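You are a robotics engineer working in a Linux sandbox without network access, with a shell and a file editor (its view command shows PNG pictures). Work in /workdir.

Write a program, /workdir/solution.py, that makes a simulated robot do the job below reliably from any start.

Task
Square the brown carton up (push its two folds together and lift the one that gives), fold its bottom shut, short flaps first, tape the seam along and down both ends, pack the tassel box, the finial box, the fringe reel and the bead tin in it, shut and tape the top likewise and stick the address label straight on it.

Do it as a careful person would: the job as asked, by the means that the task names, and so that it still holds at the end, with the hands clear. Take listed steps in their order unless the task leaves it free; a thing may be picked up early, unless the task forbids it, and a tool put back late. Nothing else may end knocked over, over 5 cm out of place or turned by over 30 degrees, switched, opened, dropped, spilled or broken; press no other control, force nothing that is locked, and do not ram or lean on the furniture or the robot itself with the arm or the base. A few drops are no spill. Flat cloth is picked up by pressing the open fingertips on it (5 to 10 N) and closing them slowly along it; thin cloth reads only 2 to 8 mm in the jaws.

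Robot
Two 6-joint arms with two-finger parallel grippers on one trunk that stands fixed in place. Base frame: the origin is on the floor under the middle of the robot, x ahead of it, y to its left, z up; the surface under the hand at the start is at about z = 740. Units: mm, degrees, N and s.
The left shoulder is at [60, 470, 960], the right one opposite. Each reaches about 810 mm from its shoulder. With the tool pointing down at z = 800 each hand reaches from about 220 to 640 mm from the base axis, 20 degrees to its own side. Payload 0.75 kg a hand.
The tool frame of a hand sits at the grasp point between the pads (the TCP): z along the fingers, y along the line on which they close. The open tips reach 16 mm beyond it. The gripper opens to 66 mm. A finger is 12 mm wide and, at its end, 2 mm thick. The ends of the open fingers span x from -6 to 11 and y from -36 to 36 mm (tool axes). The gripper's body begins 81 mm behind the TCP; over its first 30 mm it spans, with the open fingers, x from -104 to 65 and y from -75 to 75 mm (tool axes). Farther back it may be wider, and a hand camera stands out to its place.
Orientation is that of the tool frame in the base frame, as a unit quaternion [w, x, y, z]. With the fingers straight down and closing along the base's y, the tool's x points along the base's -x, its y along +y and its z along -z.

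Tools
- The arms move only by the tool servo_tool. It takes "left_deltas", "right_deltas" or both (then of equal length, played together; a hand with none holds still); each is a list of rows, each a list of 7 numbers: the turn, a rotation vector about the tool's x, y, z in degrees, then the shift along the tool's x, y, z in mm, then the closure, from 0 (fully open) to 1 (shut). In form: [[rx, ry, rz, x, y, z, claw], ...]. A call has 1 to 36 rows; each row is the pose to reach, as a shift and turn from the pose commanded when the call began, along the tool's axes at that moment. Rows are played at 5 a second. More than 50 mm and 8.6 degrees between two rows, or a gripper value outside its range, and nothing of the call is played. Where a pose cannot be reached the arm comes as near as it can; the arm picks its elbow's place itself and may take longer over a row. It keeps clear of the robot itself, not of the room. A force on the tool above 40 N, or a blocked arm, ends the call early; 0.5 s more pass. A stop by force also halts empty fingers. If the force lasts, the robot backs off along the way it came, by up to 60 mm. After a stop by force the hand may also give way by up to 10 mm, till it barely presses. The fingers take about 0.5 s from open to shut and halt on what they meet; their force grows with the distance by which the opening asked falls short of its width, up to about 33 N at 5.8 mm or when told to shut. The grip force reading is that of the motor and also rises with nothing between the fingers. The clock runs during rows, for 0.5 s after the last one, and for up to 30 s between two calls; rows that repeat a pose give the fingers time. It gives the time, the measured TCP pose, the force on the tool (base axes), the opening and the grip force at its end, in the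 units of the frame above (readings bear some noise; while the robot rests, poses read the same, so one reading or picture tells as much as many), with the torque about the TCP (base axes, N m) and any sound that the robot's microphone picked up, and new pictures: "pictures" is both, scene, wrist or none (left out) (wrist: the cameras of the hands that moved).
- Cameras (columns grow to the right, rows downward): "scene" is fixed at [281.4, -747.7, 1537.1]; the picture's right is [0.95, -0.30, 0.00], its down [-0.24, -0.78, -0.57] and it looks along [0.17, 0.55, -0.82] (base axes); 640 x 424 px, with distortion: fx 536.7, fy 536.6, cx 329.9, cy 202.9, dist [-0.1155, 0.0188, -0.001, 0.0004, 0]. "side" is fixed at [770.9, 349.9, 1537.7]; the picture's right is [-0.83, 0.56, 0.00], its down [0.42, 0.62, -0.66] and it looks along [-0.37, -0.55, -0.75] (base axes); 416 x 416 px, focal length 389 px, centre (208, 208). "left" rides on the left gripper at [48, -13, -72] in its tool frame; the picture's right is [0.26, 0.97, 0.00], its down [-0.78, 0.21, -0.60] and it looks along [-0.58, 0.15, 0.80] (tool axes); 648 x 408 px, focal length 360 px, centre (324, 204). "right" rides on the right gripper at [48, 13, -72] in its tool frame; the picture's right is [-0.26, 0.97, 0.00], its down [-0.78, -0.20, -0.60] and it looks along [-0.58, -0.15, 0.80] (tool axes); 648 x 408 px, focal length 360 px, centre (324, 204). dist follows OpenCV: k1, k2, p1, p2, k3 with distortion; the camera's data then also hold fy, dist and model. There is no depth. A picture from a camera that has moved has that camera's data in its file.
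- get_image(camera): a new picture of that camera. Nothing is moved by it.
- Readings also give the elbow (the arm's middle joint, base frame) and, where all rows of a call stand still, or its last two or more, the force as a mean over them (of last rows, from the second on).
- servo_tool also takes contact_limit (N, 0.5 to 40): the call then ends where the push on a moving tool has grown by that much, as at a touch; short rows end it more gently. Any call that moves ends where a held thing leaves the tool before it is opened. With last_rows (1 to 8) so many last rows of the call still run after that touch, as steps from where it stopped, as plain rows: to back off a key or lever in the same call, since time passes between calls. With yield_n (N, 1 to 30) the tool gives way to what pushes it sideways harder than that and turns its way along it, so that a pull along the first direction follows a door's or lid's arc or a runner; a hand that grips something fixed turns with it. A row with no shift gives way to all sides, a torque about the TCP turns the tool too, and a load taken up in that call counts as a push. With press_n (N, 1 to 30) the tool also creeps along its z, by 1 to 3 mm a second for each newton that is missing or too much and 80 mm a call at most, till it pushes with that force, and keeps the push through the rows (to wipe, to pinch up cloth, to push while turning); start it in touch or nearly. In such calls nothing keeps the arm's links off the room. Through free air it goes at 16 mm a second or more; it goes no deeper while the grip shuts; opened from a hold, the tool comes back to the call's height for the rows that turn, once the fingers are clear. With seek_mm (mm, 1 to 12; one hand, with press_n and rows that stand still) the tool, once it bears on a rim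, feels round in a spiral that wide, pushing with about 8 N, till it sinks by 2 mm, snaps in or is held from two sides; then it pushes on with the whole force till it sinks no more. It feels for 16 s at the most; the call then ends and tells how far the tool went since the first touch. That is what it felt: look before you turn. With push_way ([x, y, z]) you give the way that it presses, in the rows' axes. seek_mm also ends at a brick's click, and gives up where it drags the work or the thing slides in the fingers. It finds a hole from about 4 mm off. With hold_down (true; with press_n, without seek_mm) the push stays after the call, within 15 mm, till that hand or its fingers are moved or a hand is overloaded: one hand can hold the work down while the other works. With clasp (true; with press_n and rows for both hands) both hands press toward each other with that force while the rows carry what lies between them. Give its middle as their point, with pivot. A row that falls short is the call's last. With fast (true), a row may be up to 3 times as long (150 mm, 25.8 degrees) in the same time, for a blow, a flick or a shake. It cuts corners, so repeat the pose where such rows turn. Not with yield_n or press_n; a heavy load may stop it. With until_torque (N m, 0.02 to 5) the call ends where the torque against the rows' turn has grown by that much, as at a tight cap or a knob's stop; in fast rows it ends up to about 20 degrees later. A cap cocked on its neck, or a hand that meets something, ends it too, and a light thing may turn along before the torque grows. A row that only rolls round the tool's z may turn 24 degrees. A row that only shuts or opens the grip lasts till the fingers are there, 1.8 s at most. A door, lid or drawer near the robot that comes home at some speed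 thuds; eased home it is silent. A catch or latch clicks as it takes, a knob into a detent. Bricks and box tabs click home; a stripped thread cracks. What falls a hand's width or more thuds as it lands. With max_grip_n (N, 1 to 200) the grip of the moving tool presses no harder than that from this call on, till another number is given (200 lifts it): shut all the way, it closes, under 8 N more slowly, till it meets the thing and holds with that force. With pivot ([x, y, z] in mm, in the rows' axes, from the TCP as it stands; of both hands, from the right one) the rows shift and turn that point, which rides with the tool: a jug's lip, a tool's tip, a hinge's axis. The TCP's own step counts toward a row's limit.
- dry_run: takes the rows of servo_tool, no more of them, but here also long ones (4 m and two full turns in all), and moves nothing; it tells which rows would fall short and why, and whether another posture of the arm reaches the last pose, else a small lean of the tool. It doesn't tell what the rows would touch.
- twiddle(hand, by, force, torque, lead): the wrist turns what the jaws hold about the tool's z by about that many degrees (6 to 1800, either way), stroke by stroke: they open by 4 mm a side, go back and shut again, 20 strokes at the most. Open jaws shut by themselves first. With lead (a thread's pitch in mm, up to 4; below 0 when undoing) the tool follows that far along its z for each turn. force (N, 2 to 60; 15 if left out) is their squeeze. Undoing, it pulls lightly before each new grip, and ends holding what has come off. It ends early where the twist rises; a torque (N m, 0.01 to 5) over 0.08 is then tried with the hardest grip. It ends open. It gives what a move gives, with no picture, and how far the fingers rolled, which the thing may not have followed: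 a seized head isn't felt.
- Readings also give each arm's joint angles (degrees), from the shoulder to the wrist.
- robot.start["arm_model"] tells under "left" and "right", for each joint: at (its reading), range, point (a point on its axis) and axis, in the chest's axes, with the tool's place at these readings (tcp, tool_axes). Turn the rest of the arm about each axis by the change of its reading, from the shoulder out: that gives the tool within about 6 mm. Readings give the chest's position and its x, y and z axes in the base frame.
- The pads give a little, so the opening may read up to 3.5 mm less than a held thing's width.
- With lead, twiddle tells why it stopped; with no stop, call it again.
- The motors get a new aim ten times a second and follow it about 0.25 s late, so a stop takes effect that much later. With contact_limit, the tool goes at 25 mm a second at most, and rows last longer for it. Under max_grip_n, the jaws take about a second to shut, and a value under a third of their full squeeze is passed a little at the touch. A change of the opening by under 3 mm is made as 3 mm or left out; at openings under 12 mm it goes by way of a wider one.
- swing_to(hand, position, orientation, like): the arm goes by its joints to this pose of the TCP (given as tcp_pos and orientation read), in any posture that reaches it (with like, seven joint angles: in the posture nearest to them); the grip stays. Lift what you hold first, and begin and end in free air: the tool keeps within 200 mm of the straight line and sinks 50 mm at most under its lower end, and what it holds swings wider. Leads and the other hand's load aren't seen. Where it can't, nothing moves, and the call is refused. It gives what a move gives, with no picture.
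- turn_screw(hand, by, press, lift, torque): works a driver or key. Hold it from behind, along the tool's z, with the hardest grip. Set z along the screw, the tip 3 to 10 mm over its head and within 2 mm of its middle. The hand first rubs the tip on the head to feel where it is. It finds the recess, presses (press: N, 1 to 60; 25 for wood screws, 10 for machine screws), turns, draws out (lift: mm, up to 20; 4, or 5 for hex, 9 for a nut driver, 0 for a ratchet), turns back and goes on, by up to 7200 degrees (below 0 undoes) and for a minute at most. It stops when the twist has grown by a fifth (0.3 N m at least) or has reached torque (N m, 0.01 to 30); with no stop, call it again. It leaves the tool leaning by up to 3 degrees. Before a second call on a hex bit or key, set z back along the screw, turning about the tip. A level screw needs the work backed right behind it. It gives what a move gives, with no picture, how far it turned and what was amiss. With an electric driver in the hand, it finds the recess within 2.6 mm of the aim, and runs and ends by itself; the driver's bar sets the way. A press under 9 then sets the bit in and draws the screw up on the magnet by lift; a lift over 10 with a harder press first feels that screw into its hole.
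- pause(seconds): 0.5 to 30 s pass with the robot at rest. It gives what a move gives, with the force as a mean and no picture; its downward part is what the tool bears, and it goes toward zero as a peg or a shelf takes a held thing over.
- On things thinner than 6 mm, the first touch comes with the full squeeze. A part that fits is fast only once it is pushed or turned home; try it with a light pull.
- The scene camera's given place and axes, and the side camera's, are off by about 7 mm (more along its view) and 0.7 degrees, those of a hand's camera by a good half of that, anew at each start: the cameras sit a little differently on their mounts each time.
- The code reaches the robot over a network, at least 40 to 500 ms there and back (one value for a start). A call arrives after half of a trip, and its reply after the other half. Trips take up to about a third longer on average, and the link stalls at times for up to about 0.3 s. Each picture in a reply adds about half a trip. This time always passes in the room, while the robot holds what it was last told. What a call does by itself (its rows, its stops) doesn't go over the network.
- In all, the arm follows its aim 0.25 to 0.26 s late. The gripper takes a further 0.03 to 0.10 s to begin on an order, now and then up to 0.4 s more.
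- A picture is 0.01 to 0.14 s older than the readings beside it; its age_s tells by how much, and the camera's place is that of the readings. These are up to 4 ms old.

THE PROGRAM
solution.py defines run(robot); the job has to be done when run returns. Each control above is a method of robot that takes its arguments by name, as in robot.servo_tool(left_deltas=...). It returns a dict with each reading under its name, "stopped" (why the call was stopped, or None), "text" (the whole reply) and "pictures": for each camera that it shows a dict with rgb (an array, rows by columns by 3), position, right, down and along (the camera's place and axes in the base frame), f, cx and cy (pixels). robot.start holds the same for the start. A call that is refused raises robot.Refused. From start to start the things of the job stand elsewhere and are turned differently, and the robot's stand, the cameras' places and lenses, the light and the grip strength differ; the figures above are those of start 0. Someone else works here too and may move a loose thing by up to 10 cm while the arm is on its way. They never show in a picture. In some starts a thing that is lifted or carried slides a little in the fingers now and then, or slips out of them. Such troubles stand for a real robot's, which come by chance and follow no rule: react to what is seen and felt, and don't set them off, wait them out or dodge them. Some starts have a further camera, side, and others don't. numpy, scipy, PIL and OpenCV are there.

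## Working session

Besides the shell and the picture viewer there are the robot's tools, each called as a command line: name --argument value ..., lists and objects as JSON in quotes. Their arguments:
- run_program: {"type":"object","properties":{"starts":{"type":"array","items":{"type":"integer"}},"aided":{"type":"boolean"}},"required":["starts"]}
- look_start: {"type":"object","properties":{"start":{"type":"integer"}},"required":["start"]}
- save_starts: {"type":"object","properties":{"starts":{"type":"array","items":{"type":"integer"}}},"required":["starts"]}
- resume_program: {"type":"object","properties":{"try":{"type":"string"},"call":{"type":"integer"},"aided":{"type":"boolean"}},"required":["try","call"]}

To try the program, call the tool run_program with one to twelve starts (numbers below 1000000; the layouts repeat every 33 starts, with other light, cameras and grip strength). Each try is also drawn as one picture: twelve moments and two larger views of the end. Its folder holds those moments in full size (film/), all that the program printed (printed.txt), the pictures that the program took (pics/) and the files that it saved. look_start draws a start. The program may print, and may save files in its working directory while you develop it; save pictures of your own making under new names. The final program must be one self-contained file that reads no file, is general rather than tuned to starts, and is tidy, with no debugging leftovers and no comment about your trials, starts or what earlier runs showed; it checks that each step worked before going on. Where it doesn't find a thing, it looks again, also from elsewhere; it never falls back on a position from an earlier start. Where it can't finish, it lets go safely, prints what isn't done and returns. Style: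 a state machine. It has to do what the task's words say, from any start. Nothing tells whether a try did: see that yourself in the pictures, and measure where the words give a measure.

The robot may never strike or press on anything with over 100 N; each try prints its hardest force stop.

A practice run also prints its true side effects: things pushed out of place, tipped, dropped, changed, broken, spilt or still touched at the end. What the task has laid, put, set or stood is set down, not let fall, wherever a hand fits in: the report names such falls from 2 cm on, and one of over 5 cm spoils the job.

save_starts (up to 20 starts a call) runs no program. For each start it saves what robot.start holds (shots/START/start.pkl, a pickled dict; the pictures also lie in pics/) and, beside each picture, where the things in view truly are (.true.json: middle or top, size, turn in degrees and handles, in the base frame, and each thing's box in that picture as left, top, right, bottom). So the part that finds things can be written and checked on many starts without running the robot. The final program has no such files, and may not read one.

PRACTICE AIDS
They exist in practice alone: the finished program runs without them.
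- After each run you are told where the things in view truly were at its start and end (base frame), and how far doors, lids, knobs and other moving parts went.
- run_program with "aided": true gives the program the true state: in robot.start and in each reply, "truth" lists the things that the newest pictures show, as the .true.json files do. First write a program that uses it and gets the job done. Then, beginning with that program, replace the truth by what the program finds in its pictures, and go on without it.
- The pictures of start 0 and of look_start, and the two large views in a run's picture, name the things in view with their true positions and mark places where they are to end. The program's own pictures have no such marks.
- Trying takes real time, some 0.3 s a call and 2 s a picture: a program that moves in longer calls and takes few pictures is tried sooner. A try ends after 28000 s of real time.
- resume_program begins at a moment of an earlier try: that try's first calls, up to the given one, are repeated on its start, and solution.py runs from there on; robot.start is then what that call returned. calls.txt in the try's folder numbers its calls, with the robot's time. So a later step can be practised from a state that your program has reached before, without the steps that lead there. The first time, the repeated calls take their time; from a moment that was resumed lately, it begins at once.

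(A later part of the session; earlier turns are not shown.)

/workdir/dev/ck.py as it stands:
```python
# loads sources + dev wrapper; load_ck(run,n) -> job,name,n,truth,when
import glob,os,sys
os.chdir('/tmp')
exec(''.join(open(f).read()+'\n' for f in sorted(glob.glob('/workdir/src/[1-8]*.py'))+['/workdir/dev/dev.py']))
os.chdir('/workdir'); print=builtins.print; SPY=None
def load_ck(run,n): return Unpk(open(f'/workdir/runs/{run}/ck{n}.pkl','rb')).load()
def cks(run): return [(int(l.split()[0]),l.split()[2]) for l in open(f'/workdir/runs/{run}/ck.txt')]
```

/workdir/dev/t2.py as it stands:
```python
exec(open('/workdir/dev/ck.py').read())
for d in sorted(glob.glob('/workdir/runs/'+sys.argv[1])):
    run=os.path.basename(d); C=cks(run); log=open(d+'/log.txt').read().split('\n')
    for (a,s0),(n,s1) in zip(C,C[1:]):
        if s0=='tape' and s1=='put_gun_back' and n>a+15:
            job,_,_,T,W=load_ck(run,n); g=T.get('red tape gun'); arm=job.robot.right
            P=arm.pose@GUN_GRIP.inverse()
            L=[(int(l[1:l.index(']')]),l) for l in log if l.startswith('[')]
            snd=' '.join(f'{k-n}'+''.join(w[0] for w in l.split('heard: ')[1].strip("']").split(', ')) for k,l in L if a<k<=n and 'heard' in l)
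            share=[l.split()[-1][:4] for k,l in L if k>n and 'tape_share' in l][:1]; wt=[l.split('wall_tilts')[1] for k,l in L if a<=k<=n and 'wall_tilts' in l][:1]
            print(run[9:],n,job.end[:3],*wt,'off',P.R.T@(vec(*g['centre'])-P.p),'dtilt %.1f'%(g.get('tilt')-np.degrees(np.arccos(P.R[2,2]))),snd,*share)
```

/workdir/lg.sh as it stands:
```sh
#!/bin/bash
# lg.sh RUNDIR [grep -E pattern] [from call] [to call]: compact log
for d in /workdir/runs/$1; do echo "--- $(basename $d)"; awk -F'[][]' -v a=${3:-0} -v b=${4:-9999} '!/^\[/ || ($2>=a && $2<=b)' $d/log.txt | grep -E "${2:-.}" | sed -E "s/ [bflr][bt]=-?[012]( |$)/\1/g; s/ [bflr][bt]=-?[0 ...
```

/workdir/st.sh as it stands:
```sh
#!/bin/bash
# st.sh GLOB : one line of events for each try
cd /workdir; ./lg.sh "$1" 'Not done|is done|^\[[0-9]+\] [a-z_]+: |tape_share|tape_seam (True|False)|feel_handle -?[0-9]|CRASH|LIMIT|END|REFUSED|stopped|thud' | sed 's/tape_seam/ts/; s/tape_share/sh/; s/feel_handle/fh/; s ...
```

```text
truly, parts that move: brown carton left bottom flap turns from 90 (shut) to 0 (open) degrees: 0 at the start, 0 to 167.7 on the way, 89.8 at the end; brown carton front bottom flap turns from 90 (shut) to 0 (open) degrees: 0 at the start, 0 to 90.3 on the way, 90.2 at the end; brown carton left wall turns from 90 (shut) to 0 (open) degrees: 2 at the start, 2 to 135 on the way, 91.3 at the end; brown carton back bottom flap turns from 90 (shut) to 0 (open) degrees: 0 at the start, 0 to 90.3 on the way, 90.2 at the end; brown carton back wall turns from 90 (shut) to 0 (open) degrees: 178 at the start, 45 to 178 on the way, 88.7 at the end; brown carton right bottom flap turns from 90 (shut) to 0 (open) degrees: -0 at the start, -0 to 159 on the way, 89.7 at the end; brown carton left top flap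 turns from 90 (shut) to 0 (open) degrees: 0 at the start, 0 to 167.9 on the way, 91.7 at the end; brown carton front top flap turns from 90 (shut) to 0 (open) degrees: 0 at the start, -0.1 to 90.3 on the way, 90.3 at the end

start 44: the program ran to its end; ended at 886 s after 430 calls; force stops 0; side effects: none; picture: runs/075_start44/film.png
truly, at the start (base frame, mm): brown carton middle [362.0, -247.0, 742.0], turned -94.0 degrees; tassel box middle [318.0, 35.0, 755.0], turned -85.0 degrees; brown carton inside top [318.0, -245.0, 828.0], turned -94.0 degrees; finial box middle [367.0, 208.0, 757.0], turned 102.0 degrees; fringe reel middle [466.0, -31.0, 759.0], turned -88.0 degrees; bead tin middle [419.0, 108.0, 757.0], turned 124.0 degrees; address label middle [574.0, 25.0, 815.0], turned -71.0 degrees; brown carton back wall middle [352.0, -417.0, 752.0], turned to 178.0 degrees (shut 90.0, open 0.0); brown carton left wall middle [365.0, -212.0, 749.0], turned to 2.0 degrees (shut 90.0, open 0.0); brown carton front top flap middle [456.0, -253.0, 742.0], turned to 0.0 degrees (shut 90.0, open 0.0); brown carton back top flap middle [445.0, -423.0, 752.0], turned to 0.0 degrees (shut 90.0, open 0.0); brown carton left top flap middle [454.0, -218.0, 749.0], turned to 0.0 degrees (shut 90.0, open 0.0); brown carton right wall middle [349.0, -452.0, 745.0], turned to 2.0 degrees (shut 90.0, open 0.0); brown carton right top flap middle [439.0, -458.0, 745.0], turned to -0.0 degrees (shut 90.0, open 0.0); brown carton front bottom flap middle [269.0, -241.0, 742.0], turned to 0.0 degrees (shut 90.0, open 0.0); brown carton back bottom flap middle [258.0, -411.0, 752.0], turned to 0.0 degrees (shut 90.0, open 0.0)
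truly, at the end (base frame, mm): brown carton middle [449.0, -146.0, 792.0], turned -49.0 degrees; address label middle [409.0, -172.0, 845.0], turned -140.0 degrees; brown carton right top flap middle [435.0, -260.0, 839.0], turned to 90.0 degrees (shut 90.0, open 0.0); brown carton back top flap middle [349.0, -229.0, 843.0], turned to 90.3 degrees (shut 90.0, open 0.0); brown carton right wall middle [463.0, -294.0, 792.0], turned to 91.3 degrees (shut 90.0, open 0.0); brown carton back wall middle [316.0, -258.0, 792.0], turned to 88.7 degrees (shut 90.0, open 0.0); brown carton front top flap middle [417.0, -175.0, 843.0], turned to 90.3 degrees (shut 90.0, open 0.0); red tape gun middle [551.0, -633.0, 769.0], turned -12.0 degrees; brown carton left top flap middle [330.0, -143.0, 838.0], turned to 91.3 degrees (shut 90.0, open 0.0)
truly, parts that move: brown carton back wall turns from 90 (shut) to 0 (open) degrees: 178 at the start, 45 to 178 on the way, 88.7 at the end; brown carton left wall turns from 90 (shut) to 0 (open) degrees: 2 at the start, 2 to 135 on the way, 91.3 at the end; brown carton front top flap turns from 90 (shut) to 0 (open) degrees: 0 at the start, 0 to 90.3 on the way, 90.3 at the end; brown carton back top flap turns from 90 (shut) to 0 (open) degrees: 0 at the start, -3.9 to 90.3 on the way, 90.3 at the end; brown carton left top flap turns from 90 (shut) to 0 (open) degrees: 0 at the start, 0 to 167.6 on the way, 91.3 at the end; brown carton right wall turns from 90 (shut) to 0 (open) degrees: 2 at the start, 2 to 135 on the way, 91.3 at the end; brown carton right top flap turns from 90 (shut) to 0 (open) degrees: -0 at the start, -0 to 159.2 on the way, 90 at the end; brown carton front bottom flap turns from 90 (shut) to 0 (open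) degrees: 0 at the start, 0 to 90.3 on the way, 90.2 at the end

start 45: the program ran to its end; ended at 960 s after 423 calls; force stops 0; side effects: none; picture: runs/075_start45/film.png
truly, at the start (base frame, mm): brown carton middle [435.0, -215.0, 742.0], turned -90.0 degrees; tassel box middle [320.0, -10.0, 755.0], turned -2.0 degrees; brown carton inside top [390.0, -215.0, 828.0], turned -90.0 degrees; finial box middle [325.0, 75.0, 757.0], turned 3.0 degrees; fringe reel middle [303.0, 159.0, 759.0], turned -68.0 degrees; bead tin middle [405.0, 177.0, 757.0], turned 175.0 degrees; address label middle [540.0, 30.0, 815.0], turned -90.0 degrees; label feeder middle [566.0, 30.0, 777.0], turned -90.0 degrees; brown carton front bottom flap middle [341.0, -215.0, 742.0], turned to 0.0 degrees (shut 90.0, open 0.0); brown carton left bottom flap middle [345.0, -180.0, 749.0], turned to 0.0 degrees (shut 90.0, open 0.0); brown carton back bottom flap middle [341.0, -385.0, 752.0], turned to 0.0 degrees (shut 90.0, open 0.0); brown carton left wall middle [435.0, -180.0, 749.0], turned to 2.0 degrees (shut 90.0, open 0.0); brown carton back wall middle [435.0, -385.0, 752.0], turned to 178.0 degrees (shut 90.0, open 0.0); brown carton right bottom flap middle [345.0, -420.0, 745.0], turned to -0.0 degrees (shut 90.0, open 0.0); brown carton right wall middle [435.0, -420.0, 745.0], turned to 2.0 degrees (shut 90.0, open 0.0); brown carton left top flap middle [525.0, -180.0, 749.0], turned to 0.0 degrees (shut 90.0, open 0.0)
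truly, at the end (base frame, mm): brown carton middle [454.0, -98.0, 792.0], turned -42.0 degrees; address label middle [413.0, -125.0, 845.0], turned -132.0 degrees; brown carton right top flap middle [452.0, -213.0, 839.0], turned to 90.0 degrees (shut 90.0, open 0.0); brown carton back top flap middle [362.0, -191.0, 843.0], turned to 90.3 degrees (shut 90.0, open 0.0); brown carton back wall middle [333.0, -223.0, 792.0], turned to 88.4 degrees (shut 90.0, open 0.0); brown carton right wall middle [483.0, -243.0, 792.0], turned to 91.6 degrees (shut 90.0, open 0.0); red tape gun middle [462.0, -635.0, 769.0], turned 4.0 degrees; brown carton front top flap middle [425.0, -130.0, 843.0], turned to 90.3 degrees (shut 90.0, open 0.0); brown carton left top flap middle [334.0, -108.0, 838.0], turned to 91.8 degrees (shut 90.0, open 0.0)
truly, parts that move: brown carton front bottom flap turns from 90 (shut) to 0 (open) degrees: 0 at the start, 0 to 90.3 on the way, 90.2 at the end; brown carton left bottom flap turns from 90 (shut) to 0 (open) degrees: 0 at the start, 0 to 167.6 on the way, 89.8 at the end; brown carton back bottom flap turns from 90 (shut) to 0 (open) degrees: 0 at the start, 0 to 90.3 on the way, 90.2 at the end; brown carton left wall turns from 90 (shut) to 0 (open) degrees: 2 at the start, 2 to 135 on the way, 91.6 at the end; brown carton back wall turns from 90 (shut) to 0 (open) degrees: 178 at the start, 45 to 178 on the way, 88.4 at the end; brown carton right bottom flap turns from 90 (shut) to 0 (open) degrees: -0 at the start, -0 to 159.3 on the way, 89.7 at the end; brown carton right wall turns from 90 (shut) to 0 (open) degrees: 2 at the start, 2 to 135 on the way, 91.6 at the end; brown carton left top flap turns from 90 (shut) to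 0 (open) degrees: 0 at the start, 0 to 167 on the way, 91.8 at the end

start 46: the program ran to its end; ended at 942 s after 401 calls; force stops 0; side effects: none; picture: runs/075_start46/film.png
truly, at the start (base frame, mm): brown carton middle [443.0, -169.0, 742.0], turned -89.0 degrees; tassel box middle [393.0, 243.0, 755.0], turned -72.0 degrees; brown carton inside top [398.0, -169.0, 828.0], turned -89.0 degrees; finial box middle [361.0, 32.0, 757.0], turned -76.0 degrees; fringe reel middle [445.0, 4.0, 759.0], turned -127.0 degrees; bead tin middle [447.0, 101.0, 757.0], turned -93.0 degrees; address label middle [576.0, 50.0, 815.0], turned -71.0 degrees; brown carton front bottom flap middle [349.0, -170.0, 742.0], turned to 0.0 degrees (shut 90.0, open 0.0); brown carton left bottom flap middle [352.0, -135.0, 749.0], turned to 0.0 degrees (shut 90.0, open 0.0); brown carton back bottom flap middle [351.0, -340.0, 752.0], turned to 0.0 degrees (shut 90.0, open 0.0); brown carton left wall middle [442.0, -134.0, 749.0], turned to 2.0 degrees (shut 90.0, open 0.0); brown carton back wall middle [444.0, -339.0, 752.0], turned to 178.0 degrees (shut 90.0, open 0.0); brown carton left top flap middle [532.0, -133.0, 749.0], turned to 0.0 degrees (shut 90.0, open 0.0); brown carton front top flap middle [536.0, -168.0, 742.0], turned to 0.0 degrees (shut 90.0, open 0.0); brown carton back top flap middle [538.0, -338.0, 752.0], turned to 0.0 degrees (shut 90.0, open 0.0); label feeder middle [601.0, 58.0, 777.0], turned -71.0 degrees
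truly, at the end (base frame, mm): brown carton middle [454.0, -96.0, 792.0], turned -42.0 degrees; address label middle [413.0, -120.0, 845.0], turned -132.0 degrees; brown carton right top flap middle [453.0, -210.0, 839.0], turned to 90.0 degrees (shut 90.0, open 0.0); brown carton back top flap middle [363.0, -189.0, 843.0], turned to 90.3 degrees (shut 90.0, open 0.0); brown carton back wall middle [334.0, -221.0, 792.0], turned to 88.3 degrees (shut 90.0, open 0.0); brown carton right wall middle [484.0, -240.0, 792.0], turned to 91.7 degrees (shut 90.0, open 0.0); red tape gun middle [542.0, -607.0, 769.0], turned 22.0 degrees; brown carton front top flap middle [425.0, -128.0, 843.0], turned to 90.3 degrees (shut 90.0, open 0.0); brown carton left top flap middle [334.0, -106.0, 838.0], turned to 91.9 degrees (shut 90.0, open 0.0)
truly, parts that move: brown carton front bottom flap turns from 90 (shut) to 0 (open) degrees: 0 at the start, 0 to 90.3 on the way, 90.2 at the end; brown carton left bottom flap turns from 90 (shut) to 0 (open) degrees: 0 at the start, 0 to 167.3 on the way, 89.8 at the end; brown carton back bottom flap turns from 90 (shut) to 0 (open) degrees: 0 at the start, 0 to 90.3 on the way, 90.2 at the end; brown carton left wall turns from 90 (shut) to 0 (open) degrees: 2 at the start, 2 to 135 on the way, 91.7 at the end; brown carton back wall turns from 90 (shut) to 0 (open) degrees: 178 at the start, 45 to 178 on the way, 88.3 at the end; brown carton left top flap turns from 90 (shut) to 0 (open) degrees: 0 at the start, 0 to 166.9 on the way, 91.9 at the end; brown carton front top flap turns from 90 (shut) to 0 (open) degrees: 0 at the start, 0 to 90.3 on the way, 90.3 at the end; brown carton back top flap turns from 90 (shut) to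 0 (open) degrees: 0 at the start, -2.7 to 90.3 on the way, 90.3 at the end

start 47: the program ran to its end; ended at 979 s after 404 calls; force stops 0; side effects: none; picture: runs/075_start47/film.png
truly, at the start (base frame, mm): brown carton middle [402.0, -228.0, 742.0], turned -81.0 degrees; tassel box middle [303.0, -23.0, 755.0], turned -83.0 degrees; brown carton inside top [358.0, -236.0, 828.0], turned -81.0 degrees; finial box middle [299.0, 90.0, 757.0], turned -127.0 degrees; fringe reel middle [419.0, -32.0, 759.0], turned 16.0 degrees; bead tin middle [392.0, 109.0, 757.0], turned -77.0 degrees; address label middle [541.0, 40.0, 815.0], turned -122.0 degrees; brown carton back wall middle [430.0, -396.0, 752.0], turned to 178.0 degrees (shut 90.0, open 0.0); brown carton back top flap middle [522.0, -381.0, 752.0], turned to 0.0 degrees (shut 90.0, open 0.0); brown carton right wall middle [436.0, -431.0, 745.0], turned to 2.0 degrees (shut 90.0, open 0.0); brown carton back bottom flap middle [337.0, -411.0, 752.0], turned to 0.0 degrees (shut 90.0, open 0.0); brown carton right bottom flap middle [347.0, -445.0, 745.0], turned to -0.0 degrees (shut 90.0, open 0.0); brown carton front top flap middle [495.0, -213.0, 742.0], turned to 0.0 degrees (shut 90.0, open 0.0); brown carton left wall middle [396.0, -194.0, 749.0], turned to 2.0 degrees (shut 90.0, open 0.0); brown carton left top flap middle [485.0, -179.0, 749.0], turned to 0.0 degrees (shut 90.0, open 0.0); brown carton front bottom flap middle [310.0, -244.0, 742.0], turned to 0.0 degrees (shut 90.0, open 0.0)
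truly, at the end (base frame, mm): brown carton middle [458.0, -101.0, 792.0], turned -44.0 degrees; address label middle [415.0, -126.0, 845.0], turned -134.0 degrees; brown carton right top flap middle [452.0, -215.0, 839.0], turned to 90.0 degrees (shut 90.0, open 0.0); brown carton back top flap middle [363.0, -190.0, 843.0], turned to 90.3 degrees (shut 90.0, open 0.0); red tape gun middle [489.0, -592.0, 769.0], turned 29.0 degrees; brown carton back wall middle [332.0, -221.0, 792.0], turned to 88.4 degrees (shut 90.0, open 0.0); brown carton right wall middle [482.0, -246.0, 792.0], turned to 91.6 degrees (shut 90.0, open 0.0); brown carton front top flap middle [427.0, -132.0, 843.0], turned to 90.3 degrees (shut 90.0, open 0.0); brown carton left top flap middle [338.0, -107.0, 837.0], turned to 92.2 degrees (shut 90.0, open 0.0)
truly, parts that move: brown carton back wall turns from 90 (shut) to 0 (open) degrees: 178 at the start, 45 to 178 on the way, 88.4 at the end; brown carton back top flap turns from 90 (shut) to 0 (open) degrees: 0 at the start, -4 to 90.3 on the way, 90.3 at the end; brown carton right wall turns from 90 (shut) to 0 (open) degrees: 2 at the start, 2 to 135 on the way, 91.6 at the end; brown carton back bottom flap turns from 90 (shut) to 0 (open) degrees: 0 at the start, 0 to 90.3 on the way, 90.2 at the end; brown carton right bottom flap turns from 90 (shut) to 0 (open) degrees: -0 at the start, -0 to 158.5 on the way, 89.7 at the end; brown carton front top flap turns from 90 (shut) to 0 (open) degrees: 0 at the start, 0 to 90.3 on the way, 90.3 at the end; brown carton left wall turns from 90 (shut) to 0 (open) degrees: 2 at the start, 2 to 135 on the way, 91.6 at the end; brown carton left top flap turns from 90 (shut) to 0 (open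) degrees: 0 at the start, 0 to 167.2 on the way, 92.2 at the end

start 51: the program ran to its end; ended at 815 s after 390 calls; force stops 0; side effects: none; picture: runs/075_start51/film.png
truly, at the start (base frame, mm): brown carton middle [435.0, -115.0, 742.0], turned -90.0 degrees; tassel box middle [305.0, 103.0, 755.0], turned 164.0 degrees; brown carton inside top [390.0, -115.0, 828.0], turned -90.0 degrees; finial box middle [437.0, 223.0, 757.0], turned -154.0 degrees; fringe reel middle [431.0, 52.0, 759.0], turned 13.0 degrees; bead tin middle [343.0, 252.0, 757.0], turned -142.0 degrees; address label middle [540.0, 130.0, 815.0], turned -90.0 degrees; brown carton left bottom flap middle [345.0, -80.0, 749.0], turned to 0.0 degrees (shut 90.0, open 0.0); brown carton front bottom flap middle [341.0, -115.0, 742.0], turned to 0.0 degrees (shut 90.0, open 0.0); label feeder middle [566.0, 130.0, 777.0], turned -90.0 degrees; brown carton left wall middle [435.0, -80.0, 749.0], turned to 2.0 degrees (shut 90.0, open 0.0); brown carton back bottom flap middle [341.0, -285.0, 752.0], turned to 0.0 degrees (shut 90.0, open 0.0); brown carton back wall middle [435.0, -285.0, 752.0], turned to 178.0 degrees (shut 90.0, open 0.0); brown carton left top flap middle [525.0, -80.0, 749.0], turned to 0.0 degrees (shut 90.0, open 0.0); brown carton front top flap middle [529.0, -115.0, 742.0], turned to 0.0 degrees (shut 90.0, open 0.0); brown carton back top flap middle [529.0, -285.0, 752.0], turned to 0.0 degrees (shut 90.0, open 0.0)
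truly, at the end (base frame, mm): brown carton middle [449.0, -95.0, 792.0], turned -49.0 degrees; address label middle [405.0, -116.0, 845.0], turned -139.0 degrees; brown carton right top flap middle [434.0, -210.0, 839.0], turned to 90.0 degrees (shut 90.0, open 0.0); red tape gun middle [461.0, -533.0, 769.0], turned 5.0 degrees; brown carton back top flap middle [348.0, -178.0, 843.0], turned to 90.3 degrees (shut 90.0, open 0.0); brown carton right wall middle [462.0, -243.0, 792.0], turned to 91.3 degrees (shut 90.0, open 0.0); brown carton back wall middle [315.0, -207.0, 792.0], turned to 88.7 degrees (shut 90.0, open 0.0); label feeder middle [566.0, 130.0, 777.0], turned -90.0 degrees; brown carton front top flap middle [416.0, -124.0, 843.0], turned to 90.3 degrees (shut 90.0, open 0.0); brown carton left top flap middle [329.0, -92.0, 838.0], turned to 91.2 degrees (shut 90.0, open 0.0)
truly, parts that move: brown carton left bottom flap turns from 90 (shut) to 0 (open) degrees: 0 at the start, 0 to 167.4 on the way, 89.8 at the end; brown carton front bottom flap turns from 90 (shut) to 0 (open) degrees: 0 at the start, 0 to 90.3 on the way, 90.1 at the end; brown carton left wall turns from 90 (shut) to 0 (open) degrees: 2 at the start, 2 to 135 on the way, 91.3 at the end; brown carton back bottom flap turns from 90 (shut) to 0 (open) degrees: 0 at the start, 0 to 90.3 on the way, 90.1 at the end; brown carton back wall turns from 90 (shut) to 0 (open) degrees: 178 at the start, 45 to 178 on the way, 88.7 at the end; brown carton left top flap turns from 90 (shut) to 0 (open) degrees: 0 at the start, 0 to 167.6 on the way, 91.2 at the end; brown carton front top flap turns from 90 (shut) to 0 (open) degrees: 0 at the start, 0 to 90.3 on the way, 90.3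 at the end; brown carton back top flap turns from 90 (shut) to 0 (open) degrees: 0 at the start, -4.5 to 90.3 on the way, 90.3 at the end
```

```bash
cd /workdir; ./st.sh '075_*' | sed -E 's/[0-9]+ fh [-0-9.]+;//g'
```

```text
075_start33;186 ts False;199 sh 1.0;240 ts False;253 sh 1.0;295 ts False;308 sh 1.0;328 sh 1.0;328 sh 0.17;341 ! stow stopped in row 4 left hand: the held thing left the tool; ;343 pack: the left hand has lost what it held;488 ts True;500 sh 1.0;528 The job is done.;534 END t=1206;
075_start34;175 ts True;188 sh 1.0;208 sh 1.0;208 sh 0.24;355 ts True;367 sh 1.0;391 The job is done.;397 END t=843;
075_start36;168 ts True;181 sh 1.0;201 sh 1.0;201 sh 0.0;201 sh 0.17;341 ts True;354 sh 1.0;382 The job is done.;388 END t=822;
075_start38;183 ts True;196 sh 1.0;216 sh 1.0;216 sh 0.17;357 ts True;369 sh 1.0;397 The job is done.;403 END t=912;
075_start39;157 ts True;169 sh 1.0;189 sh 1.0;189 sh 0.06;216 ! pick stopped in row 3 left hand: the held thing left the tool; ;216 pack: the left hand has lost what it held;339 ts True;351 sh 1.0;379 The job is done.;385 END t=875;
075_start42;241 ts True;253 sh 1.0;273 sh 1.0;273 sh 0.24;413 ts True;425 sh 1.0;466 The job is done.;472 END t=939;
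075_start43;167 ! take_gun stopped in row 9 right hand: the held thing left the tool; ;167 tape: the right hand has lost what it held;264 ts True;277 sh 1.0;297 sh 1.0;297 sh 0.06;436 ts True;448 sh 1.0;476 The job is done.;482 END t=1066;
075_start44;39 ! pick stopped in row 3 left hand: the held thing left the tool; ;39 make_room: the left hand has lost what it held;184 ts True;197 sh 1.0;217 sh 1.0;217 sh 0.17;244 ! pick stopped in row 3 left hand: the held thing left the tool; ;244 pack: the left hand has lost what it held;369 ts True;382 sh 1.0;424 The job is done.;430 END t=886;
075_start45;199 ts True;212 sh 1.0;232 sh 1.0;232 sh 0.31;377 ts True;389 sh 1.0;417 The job is done.;423 END t=960;
075_start46;183 ts True;196 sh 1.0;216 sh 1.0;216 sh 0.13;355 ts True;367 sh 1.0;395 The job is done.;401 END t=942;
075_start47;185 ts True;198 sh 1.0;218 sh 1.0;218 sh 0.20;358 ts True;370 sh 1.0;398 The job is done.;404 END t=979;
075_start51;176 ts True;189 sh 1.0;209 sh 1.0;209 sh 0.20;348 ts True;360 sh 1.0;384 The job is done.;390 END t=815;
```

```bash
cd /workdir; python3 dev/t2.py '075_*' | cut -c1-150; ./lg.sh 075_start33 . 328 372 | head -40; ./lg.sh 075_start43 . 160 222 | head -30
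```

```text
33 186 bot off [10.4  0.3 -0.2] dtilt 2.3 -13r -12r -10rrrr -8rrr -5r -4r -2s 1.0
33 240 bot off [5.  2.3 1.3] dtilt 2.0 -13r -10rrrr -8rrr -6r -5r -4r -2s 1.0
33 295 bot off [17.5  2.4 -2.9] dtilt 5.1 -13r -12r -11r -10rrr -8rrr -6r -4r -2s 1.0
33 488 top off [ 2.9  2.2 -0.6] dtilt 2.4 -15r -14sr -13r -10rrrr -8rrr -5r -4r -3sr -2rs 1.0
34 175 bot off [ 3.9 -6.4 -6.6] dtilt 4.6 -14r -13r -12r -10rrr -8rrr -6r -4r -3r -2s 1.0
34 355 top off [ 0.4 -6.2  2. ] dtilt 1.1 -15rsr -14sr -13r -12r -10rrr -8rrr -6r -4r -3r -2srs 1.0
36 168 bot off [ 0.1  0.2 -0.1] dtilt 3.2 -14r -13r -12r -10rrr -8rrr -6r -4r -2s 1.0
36 341 top off [-0.4  0.4  5. ] dtilt 1.2 -15r -14sr -13r -10rrr -8rrr -6r -4r -3rsr -2s 1.0
38 183 bot off [ 2.5 -5.5 -2.4] dtilt 2.3 -14r -13r -12r -10rrr -8rrr -6r -4r -3r -2s 1.0
38 357 top off [ 1.7 -4.8 -2.1] dtilt 2.2 -15r -14sr -13r -12r -10rrr -8rrr -6r -4r -3rsr -2s 1.0
39 157 bot off [-3.5 -0.1 -4.8] dtilt 3.2 -15r -14r -13r -12r -10rrr -8rrr -6r -4r -3r -2s 1.0
39 339 top off [ 2.6 -1.3 -6.3] dtilt 2.0 -15r -14sr -13r -12r -10rrr -8rrr -6r -4r -3rsr -2s 1.0
42 241 bot off [ 2.2 -2.7 -4.4] dtilt 1.2 -14r -13r -10rrrr -8rrr -6r -4r -2s 1.0
42 413 top off [ 0.5 -1.3 -5. ] dtilt 1.1 -15r -14sr -13r -10rrrr -8rrr -6r -4r -2srs 1.0
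43 264 bot off [ 4.  -3.5  2.7] dtilt 3.3 -14r -13r -10rrr -8rrr -6r -4r -3r -2s 1.0
43 436 top off [-1.1 -4.7  4.3] dtilt 1.4 -15r -14sr -13r -10rrr -8rrr -6r -4r -3rsr -2s 1.0
44 184 bot off [ 4.5  2.1 -3.8] dtilt 2.0 -15r -14r -12r -10rrr -8rrr -6r -4r -2s 1.0
44 369 top off [-1.1  1.7 -2.1] dtilt 1.3 -15r -14r -12r -10rrr -8rrr -6r -4r -3rsr -2s 1.0
45 199 bot off [ 2.8 -5.8 -0.4] dtilt 2.1 -14r -13r -10rrrr -8rrr -6r -4r -2s 1.0
45 377 top off [ 0.8 -4.1  0.2] dtilt 2.0 -15r -14sr -13r -10rrrr -8rrr -6r -4r -3sr -2s 1.0
46 183 bot off [ 3.6 -6.9 -1. ] dtilt 2.2 -14r -13r -10rrrr -8rrr -6r -4r -2s 1.0
46 355 top off [ 5.4 -7.2 -3.1] dtilt 2.4 -15r -14sr -13r -12r -10rrr -8rrr -6r -4r -3sr -2s 1.0
47 185 bot off [ 0.5  9.1 -3.7] dtilt 1.1 -14r -13r -10rrrr -8rrr -6r -4r -3r -2s 1.0
47 358 top off [-1.   7.  -3.8] dtilt 1.0 -15r -14sr -13r -10rrr -8rrr -6r -4r -3rsr -2s 1.0
51 176 bot off [ 1.2 -0.7 -2.7] dtilt 2.1 -14r -13r -12r -10rrr -8rrr -6r -4r -3r -2s 1.0
51 348 top off [ 0.4 -0.8 -4.7] dtilt 2.5 -15r -14sr -13r -10rrrr -8rrr -6r -4r -3rsr -2s 1.0
--- 075_start33
328 see carton 374.3 -171.1 101.2 91.8 0.1 1.4 -0. 0. off -0.2 -0.1 -0.1
328 see carton 374.3 -171.1 101.2 91.8 0.1 1.5 -0. 0. off -0.2 -0. -0.1
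328 tape_share 1.0
328 see carton NOT FOUND off None top 375 -174 101 lb=90 lw=92 rb=90
328 VISION FAIL carton 375.3 -174.5 101. 90. 0.6 0.6 1.1 0.6
328 see carton 375.2 -172.3 101.4 92.2 88.7 90. 92.1 90. off 0.7 -1.3 0.1
328 tape_share 0.1724137931034483
328 see carton 374.3 -171.1 101.2 91.9 0.1 1.6 -0. 0. off -0.2 -0. -0.1
328 == pack top t=770
332 after slide_carton: top 360 -73 123 lb=90 lw=92 rb=90
335 see carton 357.7 -69.4 123.1 92.5 0.5 0. 2.8 -0.2 off -1.1 -0.3 -0.2
337 see tassel box 363.3 256.9 -30.4 off -3.9 -0.5 0.3 
341 ! stow stopped in row 4 left hand: the held thing left the tool; 
343 after stow: top 360 -73 123 fb=90 lb=90 lw=92
343 pack: the left hand has lost what it held
349 == pack top t=814
352 see carton 357.6 -69.8 123.3 92.6 0.8 0. 2.3 0.4 off -1.2 -0.6 0.1
354 see tassel box 359.9 256.9 -34. off -3.3 -0.6 -0.3 
364 after stow: top 360 -73 123 bb=90 fb=90 lb=90 lw=92
364 == pack top t=841
367 see carton 358. -69.4 123.1 92.5 1.3 0. 2.7 0. off -0.8 -0.2 -0.2
369 see finial box 316.8 176.5 -44.1 off -2.4 0.1 -0.4 
--- 075_start43
163 feel_handle 0.35867998745914065
167 ! take_gun stopped in row 9 right hand: the held thing left the tool; 
167 tape: the right hand has lost what it held
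172 == tape bottom t=372
172 == put_gun_back bottom t=372
176 see tape gun 478.1 -631.1 -26.5 off 1.5 0.1 0.8 
180 see tape gun 478.4 -631.9 -26.5 off 1.7 -0.8 0.8 
189 feel_handle 1.0197029913970255
200 == check_tape bottom t=438
204 see carton 395.9 -136.5 135.2 90.9 54.7 90. 50.6 90. off -1.6 1.8 0.5
204 is_shut False
204 see carton 395.9 -136.5 135.2 90.9 54.7 90. 50.6 90. off -1.6 1.8 0.5
204 == fold_long bottom t=447
210 after slide_carton: bottom 378 -151 131 bb=53 fb=53 lb=92 lw=88 rb=89
215 see carton 379.4 -149.8 131.1 92.3 54.3 90. 50. 90. off -1.9 1.1 0.4
```

```bash
cd /workdir && cat src/10_geometry.py src/35_things.py src/80_places.py
```

```text
import re
from collections import Counter
from contextlib import contextmanager, suppress
from itertools import product

import cv2
import numpy as np
from numpy.lib.stride_tricks import sliding_window_view
from scipy.ndimage import map_coordinates
from scipy.optimize import least_squares
from scipy.spatial.transform import Rotation

# ---------------------------------------------------------------- geometry

TABLE = 740.0
HANDS = ("left", "right")
UP = np.array([0.0, 0.0, 1.0])


def vec(*values):
    return np.array(values, float)


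def unit(v):
    return np.asarray(v, float) / np.linalg.norm(v)


def wrap(angle, period=360.0):
    return (angle + period / 2) % period - period / 2


def cos_sin(angle):
    return np.cos(np.radians(angle)), np.sin(np.radians(angle))


def heading(angle):
    return vec(*cos_sin(angle), 0)


def azimuth(v):
    return np.degrees(np.arctan2(v[1], v[0]))


def rot_x(angle):
    c, s = cos_sin(angle)
    return np.array([[1, 0, 0], [0, c, -s], [0, s, c]])


def rot_y(angle):
    c, s = cos_sin(angle)
    return np.array([[c, 0, s], [0, 1, 0], [-s, 0, c]])


def rot_z(angle):
    c, s = cos_sin(angle)
    return np.array([[c, -s, 0], [s, c, 0], [0, 0, 1]])


def turn(rotvec):
    return cv2.Rodrigues(np.radians(np.asarray(rotvec, float)))[0]


def rotvec_of(matrix):
    return np.degrees(Rotation.from_matrix(matrix).as_rotvec())


def to_quaternion(matrix):
    x, y, z, w = Rotation.from_matrix(matrix).as_quat()
    return [float(w), float(x), float(y), float(z)]


def axes_zy(z, y):
    """Axes with the given z, and y as near to the given one as it can be."""
    z = unit(z)
    y = unit(np.asarray(y, float) - z * np.dot(y, z))
    return np.column_stack([np.cross(y, z), y, z])


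def aim(towards, lean, roll=0.0):
    """Tool axes: fingers down, leaning towards an azimuth, then rolled."""
    return rot_z(towards) @ rot_y(180 - lean) @ rot_z(roll)


class Pose:
    """A place and axes; poses chain with @ and map points by being called."""

    def __init__(self, p, R=None):
        self.p = np.array(p, float)
        self.R = np.eye(3) if R is None else R

    def __matmul__(self, other):
        return Pose(self.p + self.R @ other.p, self.R @ other.R)

    def __call__(self, points):
        return np.asarray(points, float) @ self.R.T + self.p

    def inverse(self):
        return Pose(-self.R.T @ self.p, self.R.T)

    def shifted(self, by):
        return Pose(self.p + by, self.R)

    def blend(self, other, t, about=(0, 0, 0)):
        """Part of the way to another pose; the point `about` goes straight."""
        axes = self.R @ turn(t * rotvec_of(self.R.T @ other.R))
        return Pose((1 - t) * self(about) + t * other(about) - axes @ about, axes)

    def apart(self, other):
        return np.linalg.norm(other.p - self.p), np.linalg.norm(rotvec_of(self.R.T @ other.R))

    @property
    def yaw(self):
        return azimuth(self.R[:, 0])


def block(middle, size):
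    return vec(*middle) + np.array(list(product((-0.5, 0.5), repeat=3))) * size


def drum(middle, size):
    return vec(*middle) + np.array([(*cos_sin(a), z) for a in range(0, 360, 15) for z in (-1, 1)]) * size / 2


class Solid:
    """Blocks along a pose's axes, one round each of the parts (sets of points in that pose's frame)."""

    def __init__(self, pose, *parts):
        low, high = np.array([(part.min(0), part.max(0)) for part in parts]).swapaxes(0, 1)
        self.pose, self.middles, self.halves = pose, (high + low) / 2, (high - low) / 2

    def distance(self, points):
        """How far points lie outside; below 0 inside."""
        over = np.abs(((points - self.pose.p) @ self.pose.R)[:, None] - self.middles) - self.halves
        return (np.linalg.norm(np.maximum(over, 0), axis=2) + np.minimum(over.max(2), 0)).min(1)


class Trouble(Exception):
    """A step did not work."""


class Slip(Trouble):
    """What a hand held has left its fingers."""


class GiveUp(Exception):
    """A step has not worked after several tries."""
# ---------------------------------------------------------------- the things of the job
# The carton's frame: origin amid the walls, x to the left wall, y to the back wall, z to the top.
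# Any other thing's frame: origin amid its foot, x along its length, z up.

LENGTH, WIDTH, CARD, FLAP, SLOT = 240.0, 170.0, 3.5, 85.0, 3.0  # inside measures; the card's thickness
LONG_HINGE, SHORT_HINGE = 51.0, 47.0  # from the walls' middle
STANDING = {"bottom": 876.0, "top": 792.5}  # the height of the walls' middle with that end up
FLAT = 2.0  # degrees between the walls of the flat carton
FLAT_LENGTH = LENGTH + WIDTH
GOODS = {"tassel box": (90, 48, 30), "finial box": (75, 45, 35), "fringe reel": (54, 54, 38), "bead tin": (54, 54, 34)}
LABEL = (114.5, 76.5, 75.0)  # the third is its height on the feeder; its x runs from the free end onto the feeder


def carton_parts(carton, wall=90.0, top=(0, 0, 0, 0), bottom=(0, 0, 0, 0)):
    """Walls and flaps, going round from the front over the left; a flap's angle is 0 in line with its wall."""
    parts = []
    for i, way in enumerate((0, 180 - wall, 180, -wall)):
        length, depth, hinge = (WIDTH, LENGTH, SHORT_HINGE) if i % 2 else (LENGTH, WIDTH, LONG_HINGE)
        inward = heading((180 - wall, 180, -wall, 0)[i])
        side = carton @ Pose(-depth / 2 * inward, rot_z(way)) @ Pose((0, -CARD / 2, 0))
        parts.append(side(block((0, 0, 0), (length, CARD, 2 * hinge))))
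        for sign, angle in ((1, top[i]), (-1, bottom[i])):
            flap = side @ Pose((0, 0, sign * hinge), rot_x(-sign * angle))
            parts.append(flap(block((0, 0, sign * FLAP / 2), (length - 2 * SLOT, CARD, FLAP))))
    return parts


def pose_of(stance):
    """A stance is x, y, z, yaw and the roll about the carton's length."""
    return Pose(stance[:3], rot_z(stance[3]) @ rot_x(stance[4]))


def stance_of(up, x, y, yaw, wall=90.0):
    """That of the carton with an end up, or its side: then x, y is the middle of the front wall, which lies on the table."""
    if up in STANDING:
        return vec(x, y, STANDING[up], yaw, 180 * (up == "bottom"))
    c, s = cos_sin(wall)
    return vec(*on_table(x, y, yaw)((-c * WIDTH / 2, 0, CARD + s * WIDTH / 2)), yaw, 90)


def lying_look(wall, spread, bottom=0):
    def shape(x, y, yaw, wall):
        return carton_parts(pose_of(stance_of("side", x, y, yaw, wall)), wall, bottom=[bottom] * 4)

    c, s = cos_sin(wall)
    marks = [block((-c * WIDTH / 2, -bottom / 2, 5), (LENGTH + c * WIDTH, 268 - bottom, 10 + s * WIDTH))]
    return Look(shape, marks, "tan", range(45, 136, 3), [(wall, spread)], up="side")


def standing_look(end, short, far, near, wall=90):
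    """The carton with that end up, and its short flaps and each long one there at about these angles."""
    def shape(x, y, yaw, wall, *flaps):
        return carton_parts(Pose((x, y, STANDING[end]), rot_z(yaw)), wall, flaps, [90 * (end == "top")] * 4)

    marks = [block((0, 0, STANDING[end] - TABLE), (LENGTH, WIDTH, 1))]
    return Look(shape, marks, "tan", range(70, 161, 6), [(wall, 6), (far, 6), (short, 4), (near, 6), (short, 4)], up=end)


def sheet_look(height):
    """The label alone, level at a height."""
    sheet = LABEL_SHEET + (height - TABLE) * UP
    return Look(rigid(sheet), [sheet], "white", range(0, 180, 5), ground="not white")


def good_look(name, tint):
    length, width, height = size = GOODS[name]
    part = (block if length > width else drum)((0, 0, height / 2), size)
    if tint == "white":
        part = drum((0, 0, height), (length - 3, width - 3, 0.1))
    return Look(rigid(part), [part], tint, range(0, 180, 10 if length > width else 180))


GUN_HANDLE = np.vstack([block((-91.3, -17, 29), size) for size in ((122.5, 22, 26), (122.5, 16, 32))])
GUN_PARTS = (drum((35.5, 10.5, 29), (108, 108, 49)), GUN_HANDLE, drum((140.5, -49.5, 29), (23.5, 23.5, 52)),
             block((-10, -4, 2), (76, 62, 4)), block((102, -22, 27), (70, 56, 54)))
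LABEL_SHEET = block((0, 0, 0), (*LABEL[:2], 0.1))
FEEDER_PARTS = (LABEL_SHEET + LABEL[2] * UP, block((26, 0, LABEL[2] / 2), (118, 120, LABEL[2] - 1)))
LOOKS = {"carton": lying_look(FLAT, 0.3),
         "label": Look(rigid(*FEEDER_PARTS), FEEDER_PARTS[:1], "white", range(-85, 91, 5), ground="not white", loose=1),
         "tape gun": Look(rigid(*GUN_PARTS), [drum((35.5, 10.5, 29), (72, 72, 50)), GUN_HANDLE], "red", range(-90, 91, 5), loose=2),
         "tassel box": good_look("tassel box", "purple"), "fringe reel": good_look("fringe reel", "tan"),
         "finial box": good_look("finial box", "pale"), "bead tin": good_look("bead tin", "white")}
# ---------------------------------------------------------------- where the work is done
# A place is x, y and yaw. A zone is a patch of the table in the frame of a place.

STANDING_PLACE = vec(368, -82, 105)  # near enough for the left hand to bend a short flap in
PACKING_PLACE = vec(360, -72, 122)  # near enough for it to reach the floor
FOLD_DRIFT = vec(9, -10, 5)  # by which folding the long flaps shifts the carton


def zone(x, y, length, width):
    return block((x, y, 0), (length, width, 0))


FOOT = zone(0, 0, LENGTH + 2 * CARD, WIDTH + 2 * CARD)
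FLAT_FOOT = zone((LENGTH - FLAT_LENGTH) / 2, 0, FLAT_LENGTH, 2 * (LONG_HINGE + FLAP))
OPENING_ZONES = (FLAT_FOOT, zone(145, 0, 50, 272), zone(200, 10, 165, 80), zone(-315, 0, 50, 40))
STOP_CAMERA_ZONE = zone(195, -55, 50, 100)
TURNING_ZONES = (zone(0, 0, 247, 250), zone(0, 0, 600, 110))
CLOSING_ZONES = (FOOT, zone(195, -118, 110, 90), zone(-195, 118, 110, 90))
PACKING_ZONE = zone(0, 0, 247 + 110, 177 + 110)


def area(*outlines):
    """The cells of the map that lie within convex outlines."""
    return covered(MAP.shape[:2], [(points[:, :2] - MAP[0, 0, :2]) / CELL for points in outlines])


def zones_at(place, *zones):
    return [on_table(*place)(patch) for patch in zones]


def swept(patch, places):
    """The outlines that a zone sweeps on its way from place to place."""
    return [np.vstack([on_table(*place)(patch) for place in np.linspace(a, b, 4)]) for a, b in zip(places, places[1:])]


def room_round(taken):
    """How far each cell lies from those that are taken; below 0 within them."""
    outside, inside = (cv2.distanceTransform(np.uint8(mask), cv2.DIST_L2, 5) for mask in (~taken, taken))
    return CELL * (outside - inside)


def table_in(shots, things):
    """The cells of the map that belong to the table's top."""
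    _, share = tint_maps(shots, TABLE, ("table",), things)
    patches = cv2.morphologyEx(np.uint8(share > 0.6), cv2.MORPH_OPEN, np.ones((7, 7), np.uint8))
    _, labels = cv2.connectedComponents(patches)
    sizes = np.bincount(labels.ravel())
    return area(MAP[(labels > 0) & (sizes[labels] > sizes[1:].max() / 5)])


class Plan:
    """Places for the carton that keep it and the hands off the things that stay."""

    def __init__(self, scene):
        self.scene = scene
        edges = [scene.robot.things[name].distance(MAP.reshape(-1, 3) + (TABLE + 70) * UP) < 0 for name in ("platform", "leaflet")]
        standing = area(*scene["label"].parts(), *scene["tape gun"].parts())
        self.room = room_round(standing | np.any(edges, axis=0).reshape(standing.shape))
        self.closing = self.choose((382, -152, 130), (372, 382, 392), range(-172, -131, 5), CLOSING_ZONES)
        self.turning = self.choose((388, -150, 100), (368, 378, 388, 400), range(-240, -89, 10), TURNING_ZONES)
        self.opening = scene["carton"].values[:3].copy()
        self.drag = []

    def clearance(self, outlines):
        return self.room[area(*outlines)].min()

    def choose(self, wish, xs, ys, zones):
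        return max((vec(x, y, wish[2]) for x, y in product(xs, ys)),
                   key=lambda place: min(self.clearance(zones_at(place, *zones)), 20) - np.linalg.norm(place - wish) / 12)

    def choose_opening(self):
        """Where the flat carton is squared up, and the places on its way there."""
        def worth(place):
            reach = left.room(left.joints_for(stop_way(on_table(*place)).pose))
            free = self.clearance(zones_at(place, *OPENING_ZONES, STOP_CAMERA_ZONE))
            return min(free, 3 * (reach - 14), 440 - place[0], place[1] + 260, -40 - place[1], 20)

        left, now = self.scene.robot.left, self.scene["carton"].values[:3].copy()
        places = product(range(370, 421, 10), range(-250, -49, 10), (now[2], 88, 96, 104))
        best = max((vec(*place) for place in places), key=lambda place: worth(place) - np.linalg.norm((place - now) * (1, 1, 8)) / 100)
        self.opening, self.drag = now, []
        if worth(now) < worth(best) - 12:
            corners = (best, vec(best[0], *now[1:]), vec(now[0], best[1], now[2]), vec(*best[:2], now[2]))
            corner = max(corners, key=lambda corner: min(self.clearance(swept(FLAT_FOOT, (now, corner, best))), 10))
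            self.opening, self.drag = best, [corner, best]

    def claimed(self):
        """The cells that the carton and the hands on it will need."""
        return area(*swept(FLAT_FOOT, (self.scene["carton"].values[:3], *self.drag)),
                    *zones_at(self.opening, *OPENING_ZONES), *zones_at(self.turning, *TURNING_ZONES[1:]),
                    *swept(FOOT, (self.opening, STANDING_PLACE, self.closing, self.turning, PACKING_PLACE, self.closing)),
                    *zones_at(PACKING_PLACE, PACKING_ZONE))

    def in_the_way(self):
        """The goods that lie where the work will be, from left to right."""
        claimed = self.claimed()
        names = [name for name in GOODS if name in self.scene.things and claimed[area(*self.scene[name].parts())].any()]
        return sorted(names, key=lambda name: -self.scene[name].values[1])

    def parking(self, name, start, table, arm):
        """A free place for a good within the left hand's easy reach, with room for the fingers on either side."""
        robot, (length, width, _) = self.scene.robot, GOODS[name]
        things = area(*(part for thing in self.scene.others(name) for part in thing.parts()))
        rooms = [room_round(things) - 12, room_round(~table) - 5, self.room - 25]
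        if arm is robot.left:
            rooms.append(room_round(self.claimed()) + 5)
        near, far, off = (np.linalg.norm(MAP[..., :2] - point[:2], axis=2)
                          for point in (robot.left.shoulder, arm.shoulder, start))
        options = []
        for yaw in range(-90, 90, 15):
            foot = covered((49, 49), [on_table(0, 0, yaw)(zone(0, 0, *size))[:, :2] / CELL + 24
                                      for size in ((0.9 * length, width), (20, width + 25))])
            worth = np.min([cv2.erode(np.float32(np.min(rooms, axis=0)), np.uint8(foot)), near - 230, 570 - near, 590 - far,
                            MAP[..., 0] - 285], axis=0)
            _, most, _, (column, row) = cv2.minMaxLoc(np.minimum(worth, 15) - off / 60)
            askew = abs(wrap(yaw - azimuth(MAP[row, column] - arm.shoulder), 180))
            options.append((most - askew / 20, vec(*MAP[row, column, :2], yaw)))
        return max(options, key=lambda option: option[0])[1]
```

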